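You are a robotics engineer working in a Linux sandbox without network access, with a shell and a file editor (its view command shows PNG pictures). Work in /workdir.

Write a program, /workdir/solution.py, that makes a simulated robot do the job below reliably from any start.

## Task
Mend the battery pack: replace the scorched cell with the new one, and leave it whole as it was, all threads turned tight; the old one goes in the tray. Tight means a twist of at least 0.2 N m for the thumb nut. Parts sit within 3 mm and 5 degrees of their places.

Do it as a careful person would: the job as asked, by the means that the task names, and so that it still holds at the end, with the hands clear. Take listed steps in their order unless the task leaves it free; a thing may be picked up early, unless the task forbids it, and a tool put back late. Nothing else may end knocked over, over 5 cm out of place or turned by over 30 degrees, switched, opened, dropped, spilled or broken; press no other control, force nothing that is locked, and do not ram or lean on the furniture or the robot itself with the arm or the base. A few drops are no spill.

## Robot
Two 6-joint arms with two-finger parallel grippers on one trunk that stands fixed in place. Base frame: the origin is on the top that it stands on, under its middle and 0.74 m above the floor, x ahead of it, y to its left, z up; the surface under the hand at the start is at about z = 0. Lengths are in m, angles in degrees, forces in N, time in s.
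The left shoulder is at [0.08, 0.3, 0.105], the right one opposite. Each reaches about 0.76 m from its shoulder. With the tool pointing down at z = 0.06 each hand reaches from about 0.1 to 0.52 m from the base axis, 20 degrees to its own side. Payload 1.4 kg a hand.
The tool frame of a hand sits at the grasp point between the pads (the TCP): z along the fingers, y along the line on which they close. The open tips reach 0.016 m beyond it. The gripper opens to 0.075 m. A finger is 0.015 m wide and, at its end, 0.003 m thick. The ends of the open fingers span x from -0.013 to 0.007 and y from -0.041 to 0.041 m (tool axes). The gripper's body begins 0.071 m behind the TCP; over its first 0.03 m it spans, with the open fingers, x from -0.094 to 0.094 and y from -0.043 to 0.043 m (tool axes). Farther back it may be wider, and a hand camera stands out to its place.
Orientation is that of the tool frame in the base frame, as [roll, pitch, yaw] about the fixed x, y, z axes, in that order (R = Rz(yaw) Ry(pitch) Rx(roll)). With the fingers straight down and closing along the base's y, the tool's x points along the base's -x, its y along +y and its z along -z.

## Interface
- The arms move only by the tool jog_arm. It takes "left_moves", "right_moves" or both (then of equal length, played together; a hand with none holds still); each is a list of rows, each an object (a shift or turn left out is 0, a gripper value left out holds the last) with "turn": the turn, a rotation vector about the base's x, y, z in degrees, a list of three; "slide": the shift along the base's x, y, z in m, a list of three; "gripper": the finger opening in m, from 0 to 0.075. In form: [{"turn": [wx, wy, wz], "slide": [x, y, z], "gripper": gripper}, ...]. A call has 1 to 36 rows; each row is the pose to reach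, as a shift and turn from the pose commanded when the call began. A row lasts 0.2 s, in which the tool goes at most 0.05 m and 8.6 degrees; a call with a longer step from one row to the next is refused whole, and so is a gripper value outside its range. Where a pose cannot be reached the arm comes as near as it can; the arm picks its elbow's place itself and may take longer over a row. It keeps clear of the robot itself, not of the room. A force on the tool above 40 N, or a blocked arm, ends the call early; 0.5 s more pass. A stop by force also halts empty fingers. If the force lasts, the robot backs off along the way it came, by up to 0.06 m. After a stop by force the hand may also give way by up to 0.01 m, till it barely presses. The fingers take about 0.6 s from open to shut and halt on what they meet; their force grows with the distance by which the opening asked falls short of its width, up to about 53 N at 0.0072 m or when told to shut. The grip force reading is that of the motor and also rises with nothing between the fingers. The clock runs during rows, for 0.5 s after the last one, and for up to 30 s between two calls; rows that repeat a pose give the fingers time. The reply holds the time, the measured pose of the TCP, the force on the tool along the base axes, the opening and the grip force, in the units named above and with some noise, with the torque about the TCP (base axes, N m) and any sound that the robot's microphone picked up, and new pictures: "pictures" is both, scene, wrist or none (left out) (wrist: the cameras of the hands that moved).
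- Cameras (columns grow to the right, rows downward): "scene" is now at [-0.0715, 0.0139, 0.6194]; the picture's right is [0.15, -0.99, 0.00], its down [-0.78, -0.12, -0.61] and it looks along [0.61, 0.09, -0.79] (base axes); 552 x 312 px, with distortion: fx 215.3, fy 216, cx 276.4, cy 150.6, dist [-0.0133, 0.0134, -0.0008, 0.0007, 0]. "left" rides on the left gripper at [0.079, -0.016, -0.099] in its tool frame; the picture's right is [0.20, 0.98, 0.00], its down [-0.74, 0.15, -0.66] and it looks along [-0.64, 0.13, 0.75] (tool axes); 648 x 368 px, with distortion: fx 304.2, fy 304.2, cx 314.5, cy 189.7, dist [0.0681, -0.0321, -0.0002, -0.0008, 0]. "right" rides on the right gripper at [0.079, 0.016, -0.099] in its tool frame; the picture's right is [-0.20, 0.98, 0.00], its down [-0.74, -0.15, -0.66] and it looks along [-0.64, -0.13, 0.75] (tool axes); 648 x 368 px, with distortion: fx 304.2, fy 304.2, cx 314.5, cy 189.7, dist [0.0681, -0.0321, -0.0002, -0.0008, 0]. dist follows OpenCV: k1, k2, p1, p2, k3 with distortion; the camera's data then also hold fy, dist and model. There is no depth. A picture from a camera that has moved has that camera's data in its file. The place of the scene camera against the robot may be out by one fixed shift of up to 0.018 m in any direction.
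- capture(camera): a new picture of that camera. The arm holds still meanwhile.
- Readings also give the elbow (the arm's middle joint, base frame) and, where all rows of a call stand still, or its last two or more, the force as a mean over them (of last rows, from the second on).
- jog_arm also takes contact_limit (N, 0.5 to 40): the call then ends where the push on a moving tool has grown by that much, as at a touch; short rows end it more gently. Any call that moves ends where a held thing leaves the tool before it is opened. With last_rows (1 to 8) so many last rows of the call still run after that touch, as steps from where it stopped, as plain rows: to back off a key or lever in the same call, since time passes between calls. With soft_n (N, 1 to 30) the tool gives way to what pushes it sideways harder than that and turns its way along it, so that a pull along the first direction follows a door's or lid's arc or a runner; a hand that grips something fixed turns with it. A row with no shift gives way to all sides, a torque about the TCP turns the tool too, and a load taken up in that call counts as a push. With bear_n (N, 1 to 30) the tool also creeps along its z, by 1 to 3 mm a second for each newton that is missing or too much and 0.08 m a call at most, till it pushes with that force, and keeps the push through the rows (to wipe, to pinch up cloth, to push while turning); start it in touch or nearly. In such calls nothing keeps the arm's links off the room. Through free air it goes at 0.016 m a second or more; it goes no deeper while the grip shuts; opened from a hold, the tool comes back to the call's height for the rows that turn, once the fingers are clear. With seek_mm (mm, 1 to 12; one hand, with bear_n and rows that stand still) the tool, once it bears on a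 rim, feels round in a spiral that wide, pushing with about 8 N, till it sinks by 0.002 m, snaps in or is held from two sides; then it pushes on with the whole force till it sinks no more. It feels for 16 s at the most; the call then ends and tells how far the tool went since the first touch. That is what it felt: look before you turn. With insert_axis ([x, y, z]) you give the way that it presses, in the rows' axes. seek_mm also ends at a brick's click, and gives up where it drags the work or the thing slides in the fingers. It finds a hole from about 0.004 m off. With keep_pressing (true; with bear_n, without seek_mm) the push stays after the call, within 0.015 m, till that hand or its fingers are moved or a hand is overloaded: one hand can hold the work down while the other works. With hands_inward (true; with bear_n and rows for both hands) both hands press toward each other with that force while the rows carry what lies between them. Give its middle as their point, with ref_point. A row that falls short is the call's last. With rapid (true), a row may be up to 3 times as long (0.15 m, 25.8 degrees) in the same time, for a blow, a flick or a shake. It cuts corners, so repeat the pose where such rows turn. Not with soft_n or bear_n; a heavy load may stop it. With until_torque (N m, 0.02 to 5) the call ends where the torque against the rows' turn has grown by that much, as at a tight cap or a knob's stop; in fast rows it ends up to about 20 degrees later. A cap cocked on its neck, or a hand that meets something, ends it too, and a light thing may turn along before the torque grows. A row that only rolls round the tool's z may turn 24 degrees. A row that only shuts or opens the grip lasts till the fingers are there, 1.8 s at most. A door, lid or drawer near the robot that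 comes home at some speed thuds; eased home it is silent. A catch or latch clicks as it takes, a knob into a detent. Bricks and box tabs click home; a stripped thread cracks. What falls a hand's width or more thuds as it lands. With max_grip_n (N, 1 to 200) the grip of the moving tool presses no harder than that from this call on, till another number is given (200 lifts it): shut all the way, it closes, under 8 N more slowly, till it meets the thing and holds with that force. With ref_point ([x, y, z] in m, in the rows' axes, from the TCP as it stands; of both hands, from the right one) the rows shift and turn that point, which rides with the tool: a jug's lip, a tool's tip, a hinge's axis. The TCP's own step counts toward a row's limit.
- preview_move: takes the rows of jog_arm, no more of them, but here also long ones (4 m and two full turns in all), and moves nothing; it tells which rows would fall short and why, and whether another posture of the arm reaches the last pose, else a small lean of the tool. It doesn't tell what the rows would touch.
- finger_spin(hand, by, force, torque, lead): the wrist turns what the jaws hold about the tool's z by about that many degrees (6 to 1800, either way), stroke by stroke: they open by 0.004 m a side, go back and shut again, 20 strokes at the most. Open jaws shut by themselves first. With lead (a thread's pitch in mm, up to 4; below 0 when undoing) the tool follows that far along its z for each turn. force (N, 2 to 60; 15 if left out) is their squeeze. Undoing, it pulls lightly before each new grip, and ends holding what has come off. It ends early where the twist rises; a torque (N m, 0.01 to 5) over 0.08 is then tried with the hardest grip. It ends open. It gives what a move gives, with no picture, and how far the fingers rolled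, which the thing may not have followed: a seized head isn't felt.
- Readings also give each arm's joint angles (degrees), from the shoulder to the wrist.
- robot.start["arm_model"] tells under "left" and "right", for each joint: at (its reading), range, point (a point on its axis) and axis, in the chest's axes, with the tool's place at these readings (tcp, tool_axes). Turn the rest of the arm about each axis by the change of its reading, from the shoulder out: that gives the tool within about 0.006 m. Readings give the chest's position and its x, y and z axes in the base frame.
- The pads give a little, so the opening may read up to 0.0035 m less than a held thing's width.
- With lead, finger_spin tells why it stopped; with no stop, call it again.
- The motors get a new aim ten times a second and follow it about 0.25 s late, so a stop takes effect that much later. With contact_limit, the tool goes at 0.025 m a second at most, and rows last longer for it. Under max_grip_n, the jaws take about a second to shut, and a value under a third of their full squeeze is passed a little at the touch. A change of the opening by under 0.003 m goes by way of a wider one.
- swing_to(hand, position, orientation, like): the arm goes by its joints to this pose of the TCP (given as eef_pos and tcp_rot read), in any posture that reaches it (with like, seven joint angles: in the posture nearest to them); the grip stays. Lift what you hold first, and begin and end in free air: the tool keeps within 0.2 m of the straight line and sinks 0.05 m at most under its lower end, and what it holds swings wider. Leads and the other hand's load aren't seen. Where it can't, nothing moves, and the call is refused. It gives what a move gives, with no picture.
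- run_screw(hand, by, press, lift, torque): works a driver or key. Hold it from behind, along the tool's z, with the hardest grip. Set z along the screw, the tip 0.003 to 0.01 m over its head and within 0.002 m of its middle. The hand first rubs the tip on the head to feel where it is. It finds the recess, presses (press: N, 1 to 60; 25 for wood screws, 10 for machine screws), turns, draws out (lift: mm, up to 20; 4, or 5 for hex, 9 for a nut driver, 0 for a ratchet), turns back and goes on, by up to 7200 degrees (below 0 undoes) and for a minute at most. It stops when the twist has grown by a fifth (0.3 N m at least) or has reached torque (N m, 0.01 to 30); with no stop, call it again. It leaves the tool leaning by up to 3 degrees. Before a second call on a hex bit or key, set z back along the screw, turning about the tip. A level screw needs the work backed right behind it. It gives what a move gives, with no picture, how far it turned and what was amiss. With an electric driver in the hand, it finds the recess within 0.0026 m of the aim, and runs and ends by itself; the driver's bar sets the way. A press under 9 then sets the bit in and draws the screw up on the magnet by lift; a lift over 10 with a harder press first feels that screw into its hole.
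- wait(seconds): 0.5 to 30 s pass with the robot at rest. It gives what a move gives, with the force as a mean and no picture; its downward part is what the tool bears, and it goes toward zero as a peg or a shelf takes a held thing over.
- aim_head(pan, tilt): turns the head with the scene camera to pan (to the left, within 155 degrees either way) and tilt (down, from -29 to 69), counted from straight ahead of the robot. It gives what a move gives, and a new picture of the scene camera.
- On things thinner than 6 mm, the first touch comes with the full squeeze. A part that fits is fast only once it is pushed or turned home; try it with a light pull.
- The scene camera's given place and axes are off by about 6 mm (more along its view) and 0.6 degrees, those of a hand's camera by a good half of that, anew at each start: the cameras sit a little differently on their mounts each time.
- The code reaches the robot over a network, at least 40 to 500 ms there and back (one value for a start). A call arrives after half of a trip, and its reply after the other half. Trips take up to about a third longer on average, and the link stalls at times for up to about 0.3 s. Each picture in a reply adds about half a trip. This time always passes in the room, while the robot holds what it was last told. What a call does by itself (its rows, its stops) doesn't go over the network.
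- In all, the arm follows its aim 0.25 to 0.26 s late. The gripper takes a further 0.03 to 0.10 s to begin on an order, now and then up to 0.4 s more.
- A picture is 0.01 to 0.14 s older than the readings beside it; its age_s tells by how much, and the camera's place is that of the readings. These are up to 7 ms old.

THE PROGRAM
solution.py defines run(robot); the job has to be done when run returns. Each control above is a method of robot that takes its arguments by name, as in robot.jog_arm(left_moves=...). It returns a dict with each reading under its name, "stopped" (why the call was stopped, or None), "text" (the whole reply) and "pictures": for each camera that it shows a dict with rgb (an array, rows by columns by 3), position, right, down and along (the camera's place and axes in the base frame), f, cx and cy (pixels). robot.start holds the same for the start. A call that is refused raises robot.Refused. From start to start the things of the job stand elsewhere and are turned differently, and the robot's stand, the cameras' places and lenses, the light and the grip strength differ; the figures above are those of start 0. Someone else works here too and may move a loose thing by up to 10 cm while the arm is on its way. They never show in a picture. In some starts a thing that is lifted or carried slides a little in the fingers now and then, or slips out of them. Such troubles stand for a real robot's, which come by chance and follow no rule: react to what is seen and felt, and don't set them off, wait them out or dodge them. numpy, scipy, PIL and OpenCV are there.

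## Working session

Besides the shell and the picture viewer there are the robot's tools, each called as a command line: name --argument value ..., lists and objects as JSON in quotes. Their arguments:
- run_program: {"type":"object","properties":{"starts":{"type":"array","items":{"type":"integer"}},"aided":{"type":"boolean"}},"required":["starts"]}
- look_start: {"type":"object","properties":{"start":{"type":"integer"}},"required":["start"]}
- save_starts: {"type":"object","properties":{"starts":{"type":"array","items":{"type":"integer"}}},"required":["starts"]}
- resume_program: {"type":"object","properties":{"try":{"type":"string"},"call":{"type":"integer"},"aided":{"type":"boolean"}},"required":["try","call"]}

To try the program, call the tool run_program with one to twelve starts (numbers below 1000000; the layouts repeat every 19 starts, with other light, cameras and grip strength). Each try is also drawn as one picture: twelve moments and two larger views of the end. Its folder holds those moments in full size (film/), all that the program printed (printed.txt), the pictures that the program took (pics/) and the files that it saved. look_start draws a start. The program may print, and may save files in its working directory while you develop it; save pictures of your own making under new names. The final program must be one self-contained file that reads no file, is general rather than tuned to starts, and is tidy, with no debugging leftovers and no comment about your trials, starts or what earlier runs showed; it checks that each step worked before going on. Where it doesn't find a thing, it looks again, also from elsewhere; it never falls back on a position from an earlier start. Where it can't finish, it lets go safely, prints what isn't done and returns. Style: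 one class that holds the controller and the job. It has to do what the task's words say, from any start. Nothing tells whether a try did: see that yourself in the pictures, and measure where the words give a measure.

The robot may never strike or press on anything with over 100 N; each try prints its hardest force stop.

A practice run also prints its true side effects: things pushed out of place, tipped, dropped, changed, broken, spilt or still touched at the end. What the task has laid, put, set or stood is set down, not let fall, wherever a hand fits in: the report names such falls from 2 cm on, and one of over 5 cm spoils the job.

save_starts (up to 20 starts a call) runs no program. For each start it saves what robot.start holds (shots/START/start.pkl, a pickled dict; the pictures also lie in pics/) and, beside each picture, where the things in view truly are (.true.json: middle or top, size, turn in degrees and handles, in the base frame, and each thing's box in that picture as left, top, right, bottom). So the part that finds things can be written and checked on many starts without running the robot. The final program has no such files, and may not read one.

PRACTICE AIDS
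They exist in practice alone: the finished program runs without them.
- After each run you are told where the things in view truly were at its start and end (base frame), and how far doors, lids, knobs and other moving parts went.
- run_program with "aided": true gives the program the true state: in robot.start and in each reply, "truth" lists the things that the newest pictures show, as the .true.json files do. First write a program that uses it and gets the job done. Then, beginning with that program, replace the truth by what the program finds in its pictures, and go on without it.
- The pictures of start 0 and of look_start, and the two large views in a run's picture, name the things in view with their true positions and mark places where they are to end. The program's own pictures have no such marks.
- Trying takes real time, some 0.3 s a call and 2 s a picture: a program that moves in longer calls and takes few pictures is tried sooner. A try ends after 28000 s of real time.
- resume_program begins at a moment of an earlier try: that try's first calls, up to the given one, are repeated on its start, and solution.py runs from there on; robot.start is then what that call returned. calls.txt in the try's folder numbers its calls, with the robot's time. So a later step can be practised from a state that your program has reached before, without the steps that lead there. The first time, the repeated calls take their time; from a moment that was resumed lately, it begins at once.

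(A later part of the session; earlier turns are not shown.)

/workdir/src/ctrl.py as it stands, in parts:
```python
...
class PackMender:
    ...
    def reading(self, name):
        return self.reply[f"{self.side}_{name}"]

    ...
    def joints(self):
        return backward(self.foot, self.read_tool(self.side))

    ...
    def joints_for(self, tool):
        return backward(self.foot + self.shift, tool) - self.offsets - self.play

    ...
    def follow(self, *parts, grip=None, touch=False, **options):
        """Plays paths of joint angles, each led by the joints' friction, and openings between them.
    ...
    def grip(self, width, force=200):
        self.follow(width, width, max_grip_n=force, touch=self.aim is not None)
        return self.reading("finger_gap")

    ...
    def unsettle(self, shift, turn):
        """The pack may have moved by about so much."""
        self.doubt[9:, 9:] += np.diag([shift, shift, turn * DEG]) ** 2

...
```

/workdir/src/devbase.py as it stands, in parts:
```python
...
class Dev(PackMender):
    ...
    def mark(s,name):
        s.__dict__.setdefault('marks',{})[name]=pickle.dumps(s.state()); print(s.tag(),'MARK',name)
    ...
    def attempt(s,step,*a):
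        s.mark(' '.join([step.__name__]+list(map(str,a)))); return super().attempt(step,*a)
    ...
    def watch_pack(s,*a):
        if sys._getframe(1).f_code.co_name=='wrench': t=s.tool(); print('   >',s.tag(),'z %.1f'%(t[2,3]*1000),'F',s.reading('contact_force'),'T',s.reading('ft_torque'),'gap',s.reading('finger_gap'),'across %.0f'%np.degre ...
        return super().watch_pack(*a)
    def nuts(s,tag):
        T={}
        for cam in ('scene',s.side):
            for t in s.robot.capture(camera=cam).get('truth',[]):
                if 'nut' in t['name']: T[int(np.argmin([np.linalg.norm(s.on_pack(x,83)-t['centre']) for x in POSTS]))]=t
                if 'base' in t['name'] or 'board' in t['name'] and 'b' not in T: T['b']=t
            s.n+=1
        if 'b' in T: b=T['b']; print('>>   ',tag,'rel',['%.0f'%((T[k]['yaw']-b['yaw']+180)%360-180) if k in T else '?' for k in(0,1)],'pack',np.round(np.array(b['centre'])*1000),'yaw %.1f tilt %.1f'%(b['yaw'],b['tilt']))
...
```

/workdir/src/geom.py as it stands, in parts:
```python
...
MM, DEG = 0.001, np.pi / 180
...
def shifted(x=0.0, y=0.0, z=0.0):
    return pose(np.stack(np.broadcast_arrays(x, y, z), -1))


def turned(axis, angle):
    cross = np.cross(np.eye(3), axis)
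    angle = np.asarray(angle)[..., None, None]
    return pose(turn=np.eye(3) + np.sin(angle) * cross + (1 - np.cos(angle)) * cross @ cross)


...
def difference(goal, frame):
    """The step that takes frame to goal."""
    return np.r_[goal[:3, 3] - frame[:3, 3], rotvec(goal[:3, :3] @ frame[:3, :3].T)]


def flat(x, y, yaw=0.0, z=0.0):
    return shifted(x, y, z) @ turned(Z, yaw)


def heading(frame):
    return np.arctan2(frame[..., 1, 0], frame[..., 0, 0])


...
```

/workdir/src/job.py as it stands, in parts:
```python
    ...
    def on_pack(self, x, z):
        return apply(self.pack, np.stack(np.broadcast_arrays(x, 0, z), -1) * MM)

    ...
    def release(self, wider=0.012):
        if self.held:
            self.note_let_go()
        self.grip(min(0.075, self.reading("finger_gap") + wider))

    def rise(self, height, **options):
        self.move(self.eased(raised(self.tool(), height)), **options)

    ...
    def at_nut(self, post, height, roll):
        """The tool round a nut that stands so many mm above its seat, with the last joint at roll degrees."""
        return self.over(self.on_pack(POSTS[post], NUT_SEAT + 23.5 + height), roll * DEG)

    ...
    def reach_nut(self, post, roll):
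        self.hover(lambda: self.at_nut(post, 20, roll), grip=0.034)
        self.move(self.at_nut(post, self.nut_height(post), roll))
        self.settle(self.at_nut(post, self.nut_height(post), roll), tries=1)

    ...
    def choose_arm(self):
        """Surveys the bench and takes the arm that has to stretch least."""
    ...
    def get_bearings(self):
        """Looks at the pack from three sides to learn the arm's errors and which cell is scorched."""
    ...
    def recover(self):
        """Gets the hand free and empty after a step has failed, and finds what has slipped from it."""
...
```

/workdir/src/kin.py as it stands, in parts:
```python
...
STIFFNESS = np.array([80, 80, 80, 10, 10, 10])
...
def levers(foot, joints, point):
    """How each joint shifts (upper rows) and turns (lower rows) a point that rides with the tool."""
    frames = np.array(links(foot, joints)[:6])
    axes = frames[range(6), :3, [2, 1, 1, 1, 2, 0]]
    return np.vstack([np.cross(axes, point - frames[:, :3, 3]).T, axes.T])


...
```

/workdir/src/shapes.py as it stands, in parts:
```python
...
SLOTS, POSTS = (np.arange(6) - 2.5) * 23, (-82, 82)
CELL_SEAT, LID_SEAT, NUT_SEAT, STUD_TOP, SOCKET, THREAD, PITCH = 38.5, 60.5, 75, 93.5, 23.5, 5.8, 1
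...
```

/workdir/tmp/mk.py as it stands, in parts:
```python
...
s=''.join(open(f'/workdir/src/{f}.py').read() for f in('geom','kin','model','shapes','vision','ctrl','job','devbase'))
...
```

```bash
cd /workdir; cat > tmp/e19.py <<'E'
def stroke(s,post,force,moment,tilt,fx,fy,place,lo=-15,n=3):
    def play(path):
        if not s.follow(path,touch=True): raise RuntimeError(s.reply['stopped'][:30])
    rolls=np.arange(-98,84,2.); end=np.sign(POSTS[post])
    mid=s.at_nut(post,0.5,rolls)@turned(Z,-lo*DEG)
    roll=rolls[np.abs(mid[:,:3,1]@s.pack[:3,0]).argmax()]
    s.reach_nut(post,roll)
    turns,before=np.arange(-10,10*n+1,5),s.pack
    tools=s.at_nut(post,0.5,roll)@turned(Z,turns*DEG); joints=s.joints_for(tools)
    spot=s.on_pack(POSTS[post],NUT_SEAT+10)
    sign=-end*np.sign(tools[4,:3,0]@s.pack[:3,1])
    push=s.pack[:3,:3]@[-end*fx,end*fy,-force]
    press=np.array([np.r_[push,sign*moment*t[:3,0]]@levers(s.foot+s.shift,q+s.offsets,spot) for q,t in zip(joints,tools)])/STIFFNESS
    press+=s.joints_for(tools@shifted(z=0.013)@turned(X,sign*tilt*DEG)@shifted(z=-0.013))-joints
    s.grip(0); now=2; R=[]
    play(joints[now]+np.linspace(0,press[now],force//2)[1:])
    while now+2<len(turns):
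        play((joints+press)[now+1:now+3]); now+=2
        T=np.array(s.reading('ft_torque')); F=s.pack[:3,:3].T@s.reading('contact_force')*[end,-end,1]
        R.append([*F,end*T@s.pack[:3,1],T[2]])
    s.unsettle(0.006,10); nut=s.on_pack(POSTS[post],0)
    if not s.watch_pack(0.04): raise RuntimeError('unseen')
    slid=difference(before,s.pack)[5]/DEG; moved=before[:3,:3].T@(s.on_pack(POSTS[post],0)-nut)*[-end,end,1]*1000
    play(joints[now]+np.linspace(press[now],0,6)[1:])
    back=round(difference(place,s.pack)[5]/DEG/5)+1
    if slid>=6 and back>0:
        play(joints[:now][::-1][:back]); s.pack=flat(*before[:2,3],heading(place)); s.unsettle(0.004,4)
    s.release(0.011); s.rise(0.02); R=np.array(R)
    print('>> F%d M%.1f fx%.1f fy%.1f: slid %.0f moved %s read %s M%.2f T'%(force,moment,fx,fy,slid,moved[:2].round(),R[:,:3].mean(0).round(1),R[:,3].mean()),R[:,4],end=' '); s.nuts('')
    return slid>=6
def job(s):
    s.choose_arm(); s.get_bearings(); s.attempt(s.bring_pack_near); s.mark('near')
    post=int(s.pack[0,3]*1e4)%2; place=s.pack; print('>> post',post,'rel')
    def go(*a):
        try: return stroke(s,post,*a,place)
        except RuntimeError as e: print('>> err',a,e,'rel'); s.recover()
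    for k in range(5):
        if go(17,0.6,2,0,0): break
    for a in ((17,0.6,2,0,1.5),(17,0.6,2,1.5,1.5),(17,0.6,2,0,3),(17,0.9,3,1.5,3),(17,0.6,2,0,-1.5),(25,0.6,2,0,0),(25,0.6,2,1.5,1.5),(25,0.6,2,3,3)): go(*a)
E
python3 tmp/mk.py tmp/e19.py; cat > tmp/show18.sh <<'E'
for d in runs/$1*; do echo $d; grep -E "^>>|Error" $d/log.txt | sed 's/pack \[.*$//; s/>>//g; s/  */ /g; s/\[ /[/g'; done
E
```

```text
(no output)
```

run_program --starts '[16,29,3,8]' --aided true

```text
start 16: the program ran to its end; ended at 324 s after 168 calls; force stops 2, the hardest at 40 N; side effects: none; picture: runs/033_start16/film.png
truly, at the start (base frame, m): pack base middle [0.293, -0.233, 0.047], turned -94.0 degrees; cell middle [0.297, -0.176, 0.038], turned -94.0 degrees; cell middle [0.295, -0.199, 0.038], turned -94.0 degrees; cell middle [0.294, -0.222, 0.038], turned -94.0 degrees; cell middle [0.427, -0.178, 0.033], turned 152.0 degrees; cell middle [0.291, -0.268, 0.038], turned -94.0 degrees; cell middle [0.289, -0.291, 0.038], turned -94.0 degrees; cell spacer middle [0.293, -0.233, 0.067], turned -94.0 degrees; contact board middle [0.293, -0.233, 0.081], turned -94.0 degrees; thumb nut middle [0.299, -0.151, 0.083], turned -94.0 degrees; thumb nut middle [0.288, -0.315, 0.083], turned -94.0 degrees; scorched cell middle [0.292, -0.245, 0.038], turned -94.0 degrees; pack scrap top [0.339, 0.057, 0.004], turned -45.0 degrees; tray middle [0.339, 0.057, 0.018], turned -45.0 degrees; cell holder middle [0.205, 0.007, 0.012], turned -45.0 degrees; leaflet middle [0.703, -0.17, 0.133], turned -53.0 degrees
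truly, at the end (base frame, m): pack base middle [0.289, -0.254, 0.047], turned -91.0 degrees; cell middle [0.291, -0.196, 0.038], turned -91.0 degrees; cell middle [0.29, -0.219, 0.038], turned -91.0 degrees; cell middle [0.29, -0.242, 0.038], turned -91.0 degrees; cell middle [0.427, -0.178, 0.033], turned 152.0 degrees; cell middle [0.289, -0.288, 0.038], turned -91.0 degrees; cell middle [0.289, -0.311, 0.038], turned -91.0 degrees; cell spacer middle [0.29, -0.254, 0.067], turned -91.0 degrees; contact board middle [0.29, -0.254, 0.081], turned -91.0 degrees; thumb nut middle [0.291, -0.172, 0.083], turned -91.0 degrees; thumb nut middle [0.288, -0.336, 0.083], turned 146.0 degrees; scorched cell middle [0.29, -0.265, 0.038], turned -91.0 degrees; pack scrap top [0.339, 0.057, 0.004], turned -45.0 degrees; tray middle [0.339, 0.057, 0.018], turned -45.0 degrees; cell holder middle [0.205, 0.007, 0.012], turned -45.0 degrees; leaflet middle [0.703, -0.17, 0.133], turned -53.0 degrees

start 29: the program ran to its end; ended at 469 s after 223 calls; force stops 0; side effects: none; picture: runs/033_start29/film.png
truly, at the start (base frame, m): pack base middle [0.3, -0.205, 0.047], turned -38.0 degrees; cell middle [0.424, -0.147, 0.033], turned 142.0 degrees; cell spacer middle [0.3, -0.205, 0.067], turned -38.0 degrees; contact board middle [0.3, -0.205, 0.081], turned -38.0 degrees; thumb nut middle [0.236, -0.154, 0.083], turned -38.0 degrees; thumb nut middle [0.364, -0.256, 0.083], turned -38.0 degrees; pack scrap top [0.396, -0.014, 0.004], turned -59.0 degrees; tray middle [0.396, -0.014, 0.018], turned -59.0 degrees; cell holder middle [0.17, 0.042, 0.012], turned -45.0 degrees; leaflet middle [0.669, -0.017, 0.133], turned -48.0 degrees
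truly, at the end (base frame, m): pack base middle [0.36, -0.235, 0.047], turned -40.0 degrees; cell middle [0.316, -0.197, 0.038], turned -40.0 degrees; cell middle [0.333, -0.212, 0.038], turned -40.0 degrees; cell middle [0.351, -0.227, 0.038], turned -40.0 degrees; cell middle [0.424, -0.147, 0.033], turned 142.0 degrees; cell middle [0.386, -0.256, 0.038], turned -40.0 degrees; cell middle [0.404, -0.271, 0.038], turned -40.0 degrees; cell spacer middle [0.36, -0.234, 0.067], turned -40.0 degrees; contact board middle [0.36, -0.234, 0.081], turned -40.0 degrees; thumb nut middle [0.297, -0.182, 0.083], turned -40.0 degrees; thumb nut middle [0.423, -0.287, 0.083], turned -171.0 degrees; scorched cell middle [0.369, -0.242, 0.038], turned -40.0 degrees; pack scrap top [0.396, -0.014, 0.004], turned -59.0 degrees; tray middle [0.396, -0.014, 0.018], turned -59.0 degrees; cell holder middle [0.17, 0.042, 0.012], turned -45.0 degrees; leaflet middle [0.669, -0.017, 0.133], turned -48.0 degrees

start 3: the program ran to its end; ended at 422 s after 227 calls; force stops 1, the hardest at 40 N; side effects: none; picture: runs/033_start3/film.png
truly, at the start (base frame, m): pack base middle [0.347, -0.276, 0.047], turned -48.0 degrees; cell middle [0.329, -0.14, 0.033], turned 104.0 degrees; cell spacer middle [0.347, -0.276, 0.067], turned -48.0 degrees; contact board middle [0.347, -0.276, 0.081], turned -48.0 degrees; thumb nut middle [0.292, -0.215, 0.083], turned -48.0 degrees; thumb nut middle [0.402, -0.336, 0.083], turned -48.0 degrees; pack scrap top [0.304, 0.021, 0.004], turned -45.0 degrees; tray middle [0.304, 0.021, 0.018], turned -45.0 degrees; cell holder middle [0.17, -0.028, 0.012], turned -45.0 degrees; leaflet middle [0.706, -0.157, 0.133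], turned -63.0 degrees
truly, at the end (base frame, m): pack base middle [0.352, -0.298, 0.047], turned -48.0 degrees; cell middle [0.313, -0.256, 0.038], turned -47.0 degrees; cell middle [0.328, -0.273, 0.038], turned -47.0 degrees; cell middle [0.344, -0.289, 0.038], turned -47.0 degrees; cell middle [0.329, -0.14, 0.033], turned 104.0 degrees; cell middle [0.375, -0.324, 0.038], turned -47.0 degrees; cell middle [0.391, -0.34, 0.038], turned -47.0 degrees; cell spacer middle [0.352, -0.298, 0.067], turned -47.0 degrees; contact board middle [0.352, -0.298, 0.081], turned -47.0 degrees; thumb nut middle [0.296, -0.238, 0.083], turned -47.0 degrees; thumb nut middle [0.407, -0.359, 0.083], turned -180.0 degrees; scorched cell middle [0.359, -0.307, 0.038], turned -47.0 degrees; pack scrap top [0.304, 0.021, 0.004], turned -45.0 degrees; tray middle [0.304, 0.021, 0.018], turned -45.0 degrees; cell holder middle [0.17, -0.028, 0.012], turned -45.0 degrees; leaflet middle [0.706, -0.157, 0.133], turned -63.0 degrees

start 8: the program ran to its end; ended at 363 s after 214 calls; force stops 0; side effects: none; picture: runs/033_start8/film.png
truly, at the start (base frame, m): pack base middle [0.184, -0.015, 0.047], turned -178.0 degrees; cell middle [0.577, 0.237, 0.033], turned 99.0 degrees; contact board middle [0.184, -0.015, 0.081], turned -178.0 degrees; thumb nut middle [0.266, -0.011, 0.083], turned -178.0 degrees; thumb nut middle [0.102, -0.018, 0.083], turned -178.0 degrees; pack scrap top [0.395, 0.078, 0.004], turned -121.0 degrees; cell holder middle [0.502, 0.29, 0.012], turned -135.0 degrees; tray middle [0.395, 0.078, 0.018], turned -121.0 degrees; leaflet middle [0.51, -0.118, 0.133], turned -125.0 degrees
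truly, at the end (base frame, m): pack base middle [0.24, 0.029, 0.047], turned 139.0 degrees; cell middle [0.284, -0.008, 0.038], turned 139.0 degrees; cell middle [0.266, 0.007, 0.038], turned 139.0 degrees; cell middle [0.249, 0.022, 0.038], turned 139.0 degrees; cell middle [0.214, 0.052, 0.038], turned 139.0 degrees; cell middle [0.196, 0.067, 0.038], turned 139.0 degrees; cell spacer middle [0.24, 0.029, 0.067], turned 139.0 degrees; contact board middle [0.24, 0.029, 0.081], turned 139.0 degrees; thumb nut middle [0.302, -0.025, 0.083], turned 15.0 degrees; thumb nut middle [0.178, 0.083, 0.083], turned 139.0 degrees; scorched cell middle [0.231, 0.037, 0.038], turned 139.0 degrees; pack scrap top [0.395, 0.078, 0.004], turned -121.0 degrees; tray middle [0.395, 0.078, 0.018], turned -121.0 degrees; leaflet middle [0.51, -0.118, 0.133], turned -125.0 degrees; cell holder middle [0.502, 0.29, 0.012], turned -135.0 degrees
```

```bash
cd /workdir; bash tmp/show18.sh 033
```

```text
runs/033_start16
 post 1 rel
 F17 M0.6 fx0.0 fy0.0: slid 0 moved [-1. 2.] read [-0.4 -2.6 15. ] M0.53 T [0.14 0.14 0.11] rel ['0', '-27'] 
 F17 M0.6 fx0.0 fy0.0: slid 1 moved [-0. 1.] read [-0. -0.1 15.2] M0.48 T [0.1 0.2 0.19] rel ['0', '-55'] 
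 F17 M0.6 fx0.0 fy0.0: slid 6 moved [-2. -3.] read [0.2 0.4 14.5] M0.59 T [0.26 0.29 0.27] rel ['0', '-77'] 
 F17 M0.6 fx0.0 fy1.5: slid 5 moved [-2. 1.] read [0.6 -0.5 15.8] M0.62 T [0.28 0.35 0.26] rel ['0', '-99'] 
 F17 M0.6 fx1.5 fy1.5: slid 13 moved [-4. -0.] read [0.6 0.9 15.8] M0.49 T [0.32 0.42 0.37] rel ['0', '-111'] 
 F17 M0.6 fx0.0 fy3.0: slid 22 moved [-11. 5.] read [0.6 0.5 16.5] M0.60 T [0.33 0.43 0.36] rel ['0', '-114'] 
 F17 M0.9 fx1.5 fy3.0: slid 22 moved [-5. 4.] read [1.1 1.6 14. ] M0.68 T [0.43 0.39 0.37] rel ['1', '-119'] 
 F17 M0.6 fx0.0 fy-1.5: slid 26 moved [-2. -8.] read [0.7 -1.9 13. ] M0.57 T [0.3 0.32 0.3 ] rel ['1', '-121'] 
 F25 M0.6 fx0.0 fy0.0: slid 24 moved [-8. -2.] read [-0.2 -1.6 21.3] M0.51 T [0.32 0.36 0.36] rel ['1', '-123'] 
 err (25, 0.6, 2, 1.5, 1.5) stopped in row 12 (right hand) rel
 err (25, 0.6, 2, 3, 3) stopped in row 11 (right hand) rel
runs/033_start29
 post 1 rel
 F17 M0.6 fx0.0 fy0.0: slid 0 moved [-1. 0.] read [-0.9 0.5 12.2] M0.55 T [0.02 0.13 0.17] rel ['0', '-28'] 
 F17 M0.6 fx0.0 fy0.0: slid 1 moved [-2. 0.] read [-0.5 -0.1 14.3] M0.60 T [0.13 0.16 0.2 ] rel ['0', '-56'] 
 F17 M0.6 fx0.0 fy0.0: slid 4 moved [-2. -0.] read [0.4 0.2 13. ] M0.70 T [0.26 0.23 0.24] rel ['0', '-80'] 
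 F17 M0.6 fx0.0 fy0.0: slid 4 moved [-1. 1.] read [-0.1 0. 17.2] M0.70 T [0.24 0.26 0.38] rel ['0', '-105'] 
 F17 M0.6 fx0.0 fy0.0: slid 18 moved [-2. -2.] read [-0.3 0.3 14.6] M0.69 T [0.35 0.37 0.36] rel ['1', '-112'] 
 F17 M0.6 fx0.0 fy1.5: slid 22 moved [-7. 2.] read [0.5 1.3 14. ] M0.77 T [0.3 0.36 0.41] rel ['0', '-118'] 
 F17 M0.6 fx1.5 fy1.5: slid 24 moved [-3. 2.] read [1.1 0.7 14.1] M0.67 T [0.27 0.37 0.43] rel ['1', '-121'] 
 F17 M0.6 fx0.0 fy3.0: slid 26 moved [-12. 10.] read [0.5 0.4 16.1] M0.60 T [0.23 0.33 0.35] rel ['0', '-122'] 
 F17 M0.9 fx1.5 fy3.0: slid 22 moved [-7. 6.] read [-0.7 3.1 12.4] M0.77 T [0.28 0.36 0.45] rel ['0', '-125'] 
 F17 M0.6 fx0.0 fy-1.5: slid 22 moved [-7. -6.] read [-0.4 0.1 12.6] M0.73 T [0.28 0.33 0.22] rel ['0', '-126'] 
 F25 M0.6 fx0.0 fy0.0: slid 23 moved [-10. -3.] read [-0.8 -0.1 22.2] M0.84 T [0.22 0.38 0.48] rel ['0', '-128'] 
 F25 M0.6 fx1.5 fy1.5: slid 18 moved [-6. 2.] read [-0.6 0.3 22.1] M0.65 T [0.18 0.25 0.45] rel ['1', '-129'] 
 F25 M0.6 fx3.0 fy3.0: slid 17 moved [-2. 4.] read [1.1 1.9 19.9] M0.72 T [0.29 0.21 0.41] rel ['0', '-131'] 
runs/033_start3
 post 1 rel
 F17 M0.6 fx0.0 fy0.0: slid 0 moved [-2. 1.] read [0.3 -2.1 17.5] M0.59 T [0.15 0.1 0.16] rel ['0', '-27'] 
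 F17 M0.6 fx0.0 fy0.0: slid 1 moved [-2. 0.] read [0.1 0.1 14.7] M0.73 T [0.22 0.22 0.15] rel ['0', '-55'] 
 F17 M0.6 fx0.0 fy0.0: slid 1 moved [-1. -0.] read [1.5 -0.2 14.3] M0.69 T [0.16 0.21 0.23] rel ['0', '-83'] 
 F17 M0.6 fx0.0 fy0.0: slid 5 moved [-3. 1.] read [-0.4 -0.5 15.8] M0.52 T [0.3 0.32 0.38] rel ['0', '-106'] 
 F17 M0.6 fx0.0 fy0.0: slid 12 moved [-1. -3.] read [1.7 -1.4 16.6] M0.79 T [0.43 0.39 0.44] rel ['0', '-120'] 
 F17 M0.6 fx0.0 fy1.5: slid 25 moved [-12. 2.] read [1. 0.2 16.7] M0.52 T [0.33 0.38 0.39] rel ['0', '-124'] 
 F17 M0.6 fx1.5 fy1.5: slid 20 moved [-6. 1.] read [1.6 0. 19.6] M0.55 T [0.23 0.37 0.37] rel ['1', '-125'] 
 F17 M0.6 fx0.0 fy3.0: slid 20 moved [-13. 4.] read [-0.3 1.6 17.9] M0.58 T [0.25 0.36 0.42] rel ['0', '-127'] 
 F17 M0.9 fx1.5 fy3.0: slid 21 moved [-9. 5.] read [0.6 0.8 17.9] M0.55 T [0.25 0.38 0.4 ] rel ['1', '-128'] 
 F17 M0.6 fx0.0 fy-1.5: slid 22 moved [-4. -12.] read [0.3 -1.3 12.3] M0.69 T [0.24 0.33 0.32] rel ['0', '-129'] 
 F25 M0.6 fx0.0 fy0.0: slid 19 moved [-10. -2.] read [-0.7 -1.7 24.8] M0.50 T [0.18 0.45 0.44] rel ['0', '-131'] 
 F25 M0.6 fx1.5 fy1.5: slid 15 moved [-8. 5.] read [2.3 -1.8 24.5] M0.53 T [0.23 0.35 0.42] rel ['0', '-133'] 
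 err (25, 0.6, 2, 3, 3) stopped in row 12 (right hand) rel
runs/033_start8
 post 0 rel
 F17 M0.6 fx0.0 fy0.0: slid -0 moved [1. 1.] read [-4.7 -0.3 14.8] M0.12 T [0.11 0.1 0.09] rel ['-29', '0'] 
 F17 M0.6 fx0.0 fy0.0: slid 0 moved [0. -0.] read [0.2 1.3 15.7] M0.42 T [0.15 0.15 0.16] rel ['-57', '0'] 
 F17 M0.6 fx0.0 fy0.0: slid 0 moved [1. 0.] read [-1.5 0.1 16.4] M0.28 T [0.16 0.22 0.23] rel ['-85', '0'] 
 F17 M0.6 fx0.0 fy0.0: slid 10 moved [-3. -2.] read [-3.2 0.3 15.8] M0.04 T [0.2 0.35 0.35] rel ['-102', '0'] 
 F17 M0.6 fx0.0 fy1.5: slid 21 moved [-5. -5.] read [-0.4 0.5 13.4] M0.28 T [0.26 0.31 0.32] rel ['-107', '0'] 
 F17 M0.6 fx1.5 fy1.5: slid 21 moved [-4. -2.] read [-0.1 0.8 16.9] M0.24 T [0.35 0.29 0.3 ] rel ['-110', '0'] 
 F17 M0.6 fx0.0 fy3.0: slid 24 moved [-5. 8.] read [-1. 2.6 18. ] M0.23 T [0.38 0.27 0.3 ] rel ['-113', '0'] 
 F17 M0.9 fx1.5 fy3.0: slid 24 moved [-6. 6.] read [-2.2 1.6 15.1] M0.25 T [0.25 0.34 0.26] rel ['-116', '0'] 
 F17 M0.6 fx0.0 fy-1.5: slid 22 moved [-7. -2.] read [-3.5 -1.7 15.9] M0.25 T [0.3 0.21 0.31] rel ['-120', '0'] 
 F25 M0.6 fx0.0 fy0.0: slid 24 moved [-9. -0.] read [-4.6 -1.1 22.4] M-0.01 T [0.35 0.27 0.33] rel ['-121', '0'] 
 F25 M0.6 fx1.5 fy1.5: slid 24 moved [-4. 0.] read [-0.8 0.1 23.8] M0.07 T [0.34 0.32 0.36] rel ['-124', '0'] 
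 F25 M0.6 fx3.0 fy3.0: slid 19 moved [0. 7.] read [-2.6 2.1 22.9] M-0.12 T [0.33 0.3 0.36] rel ['-124', '0'] 
```

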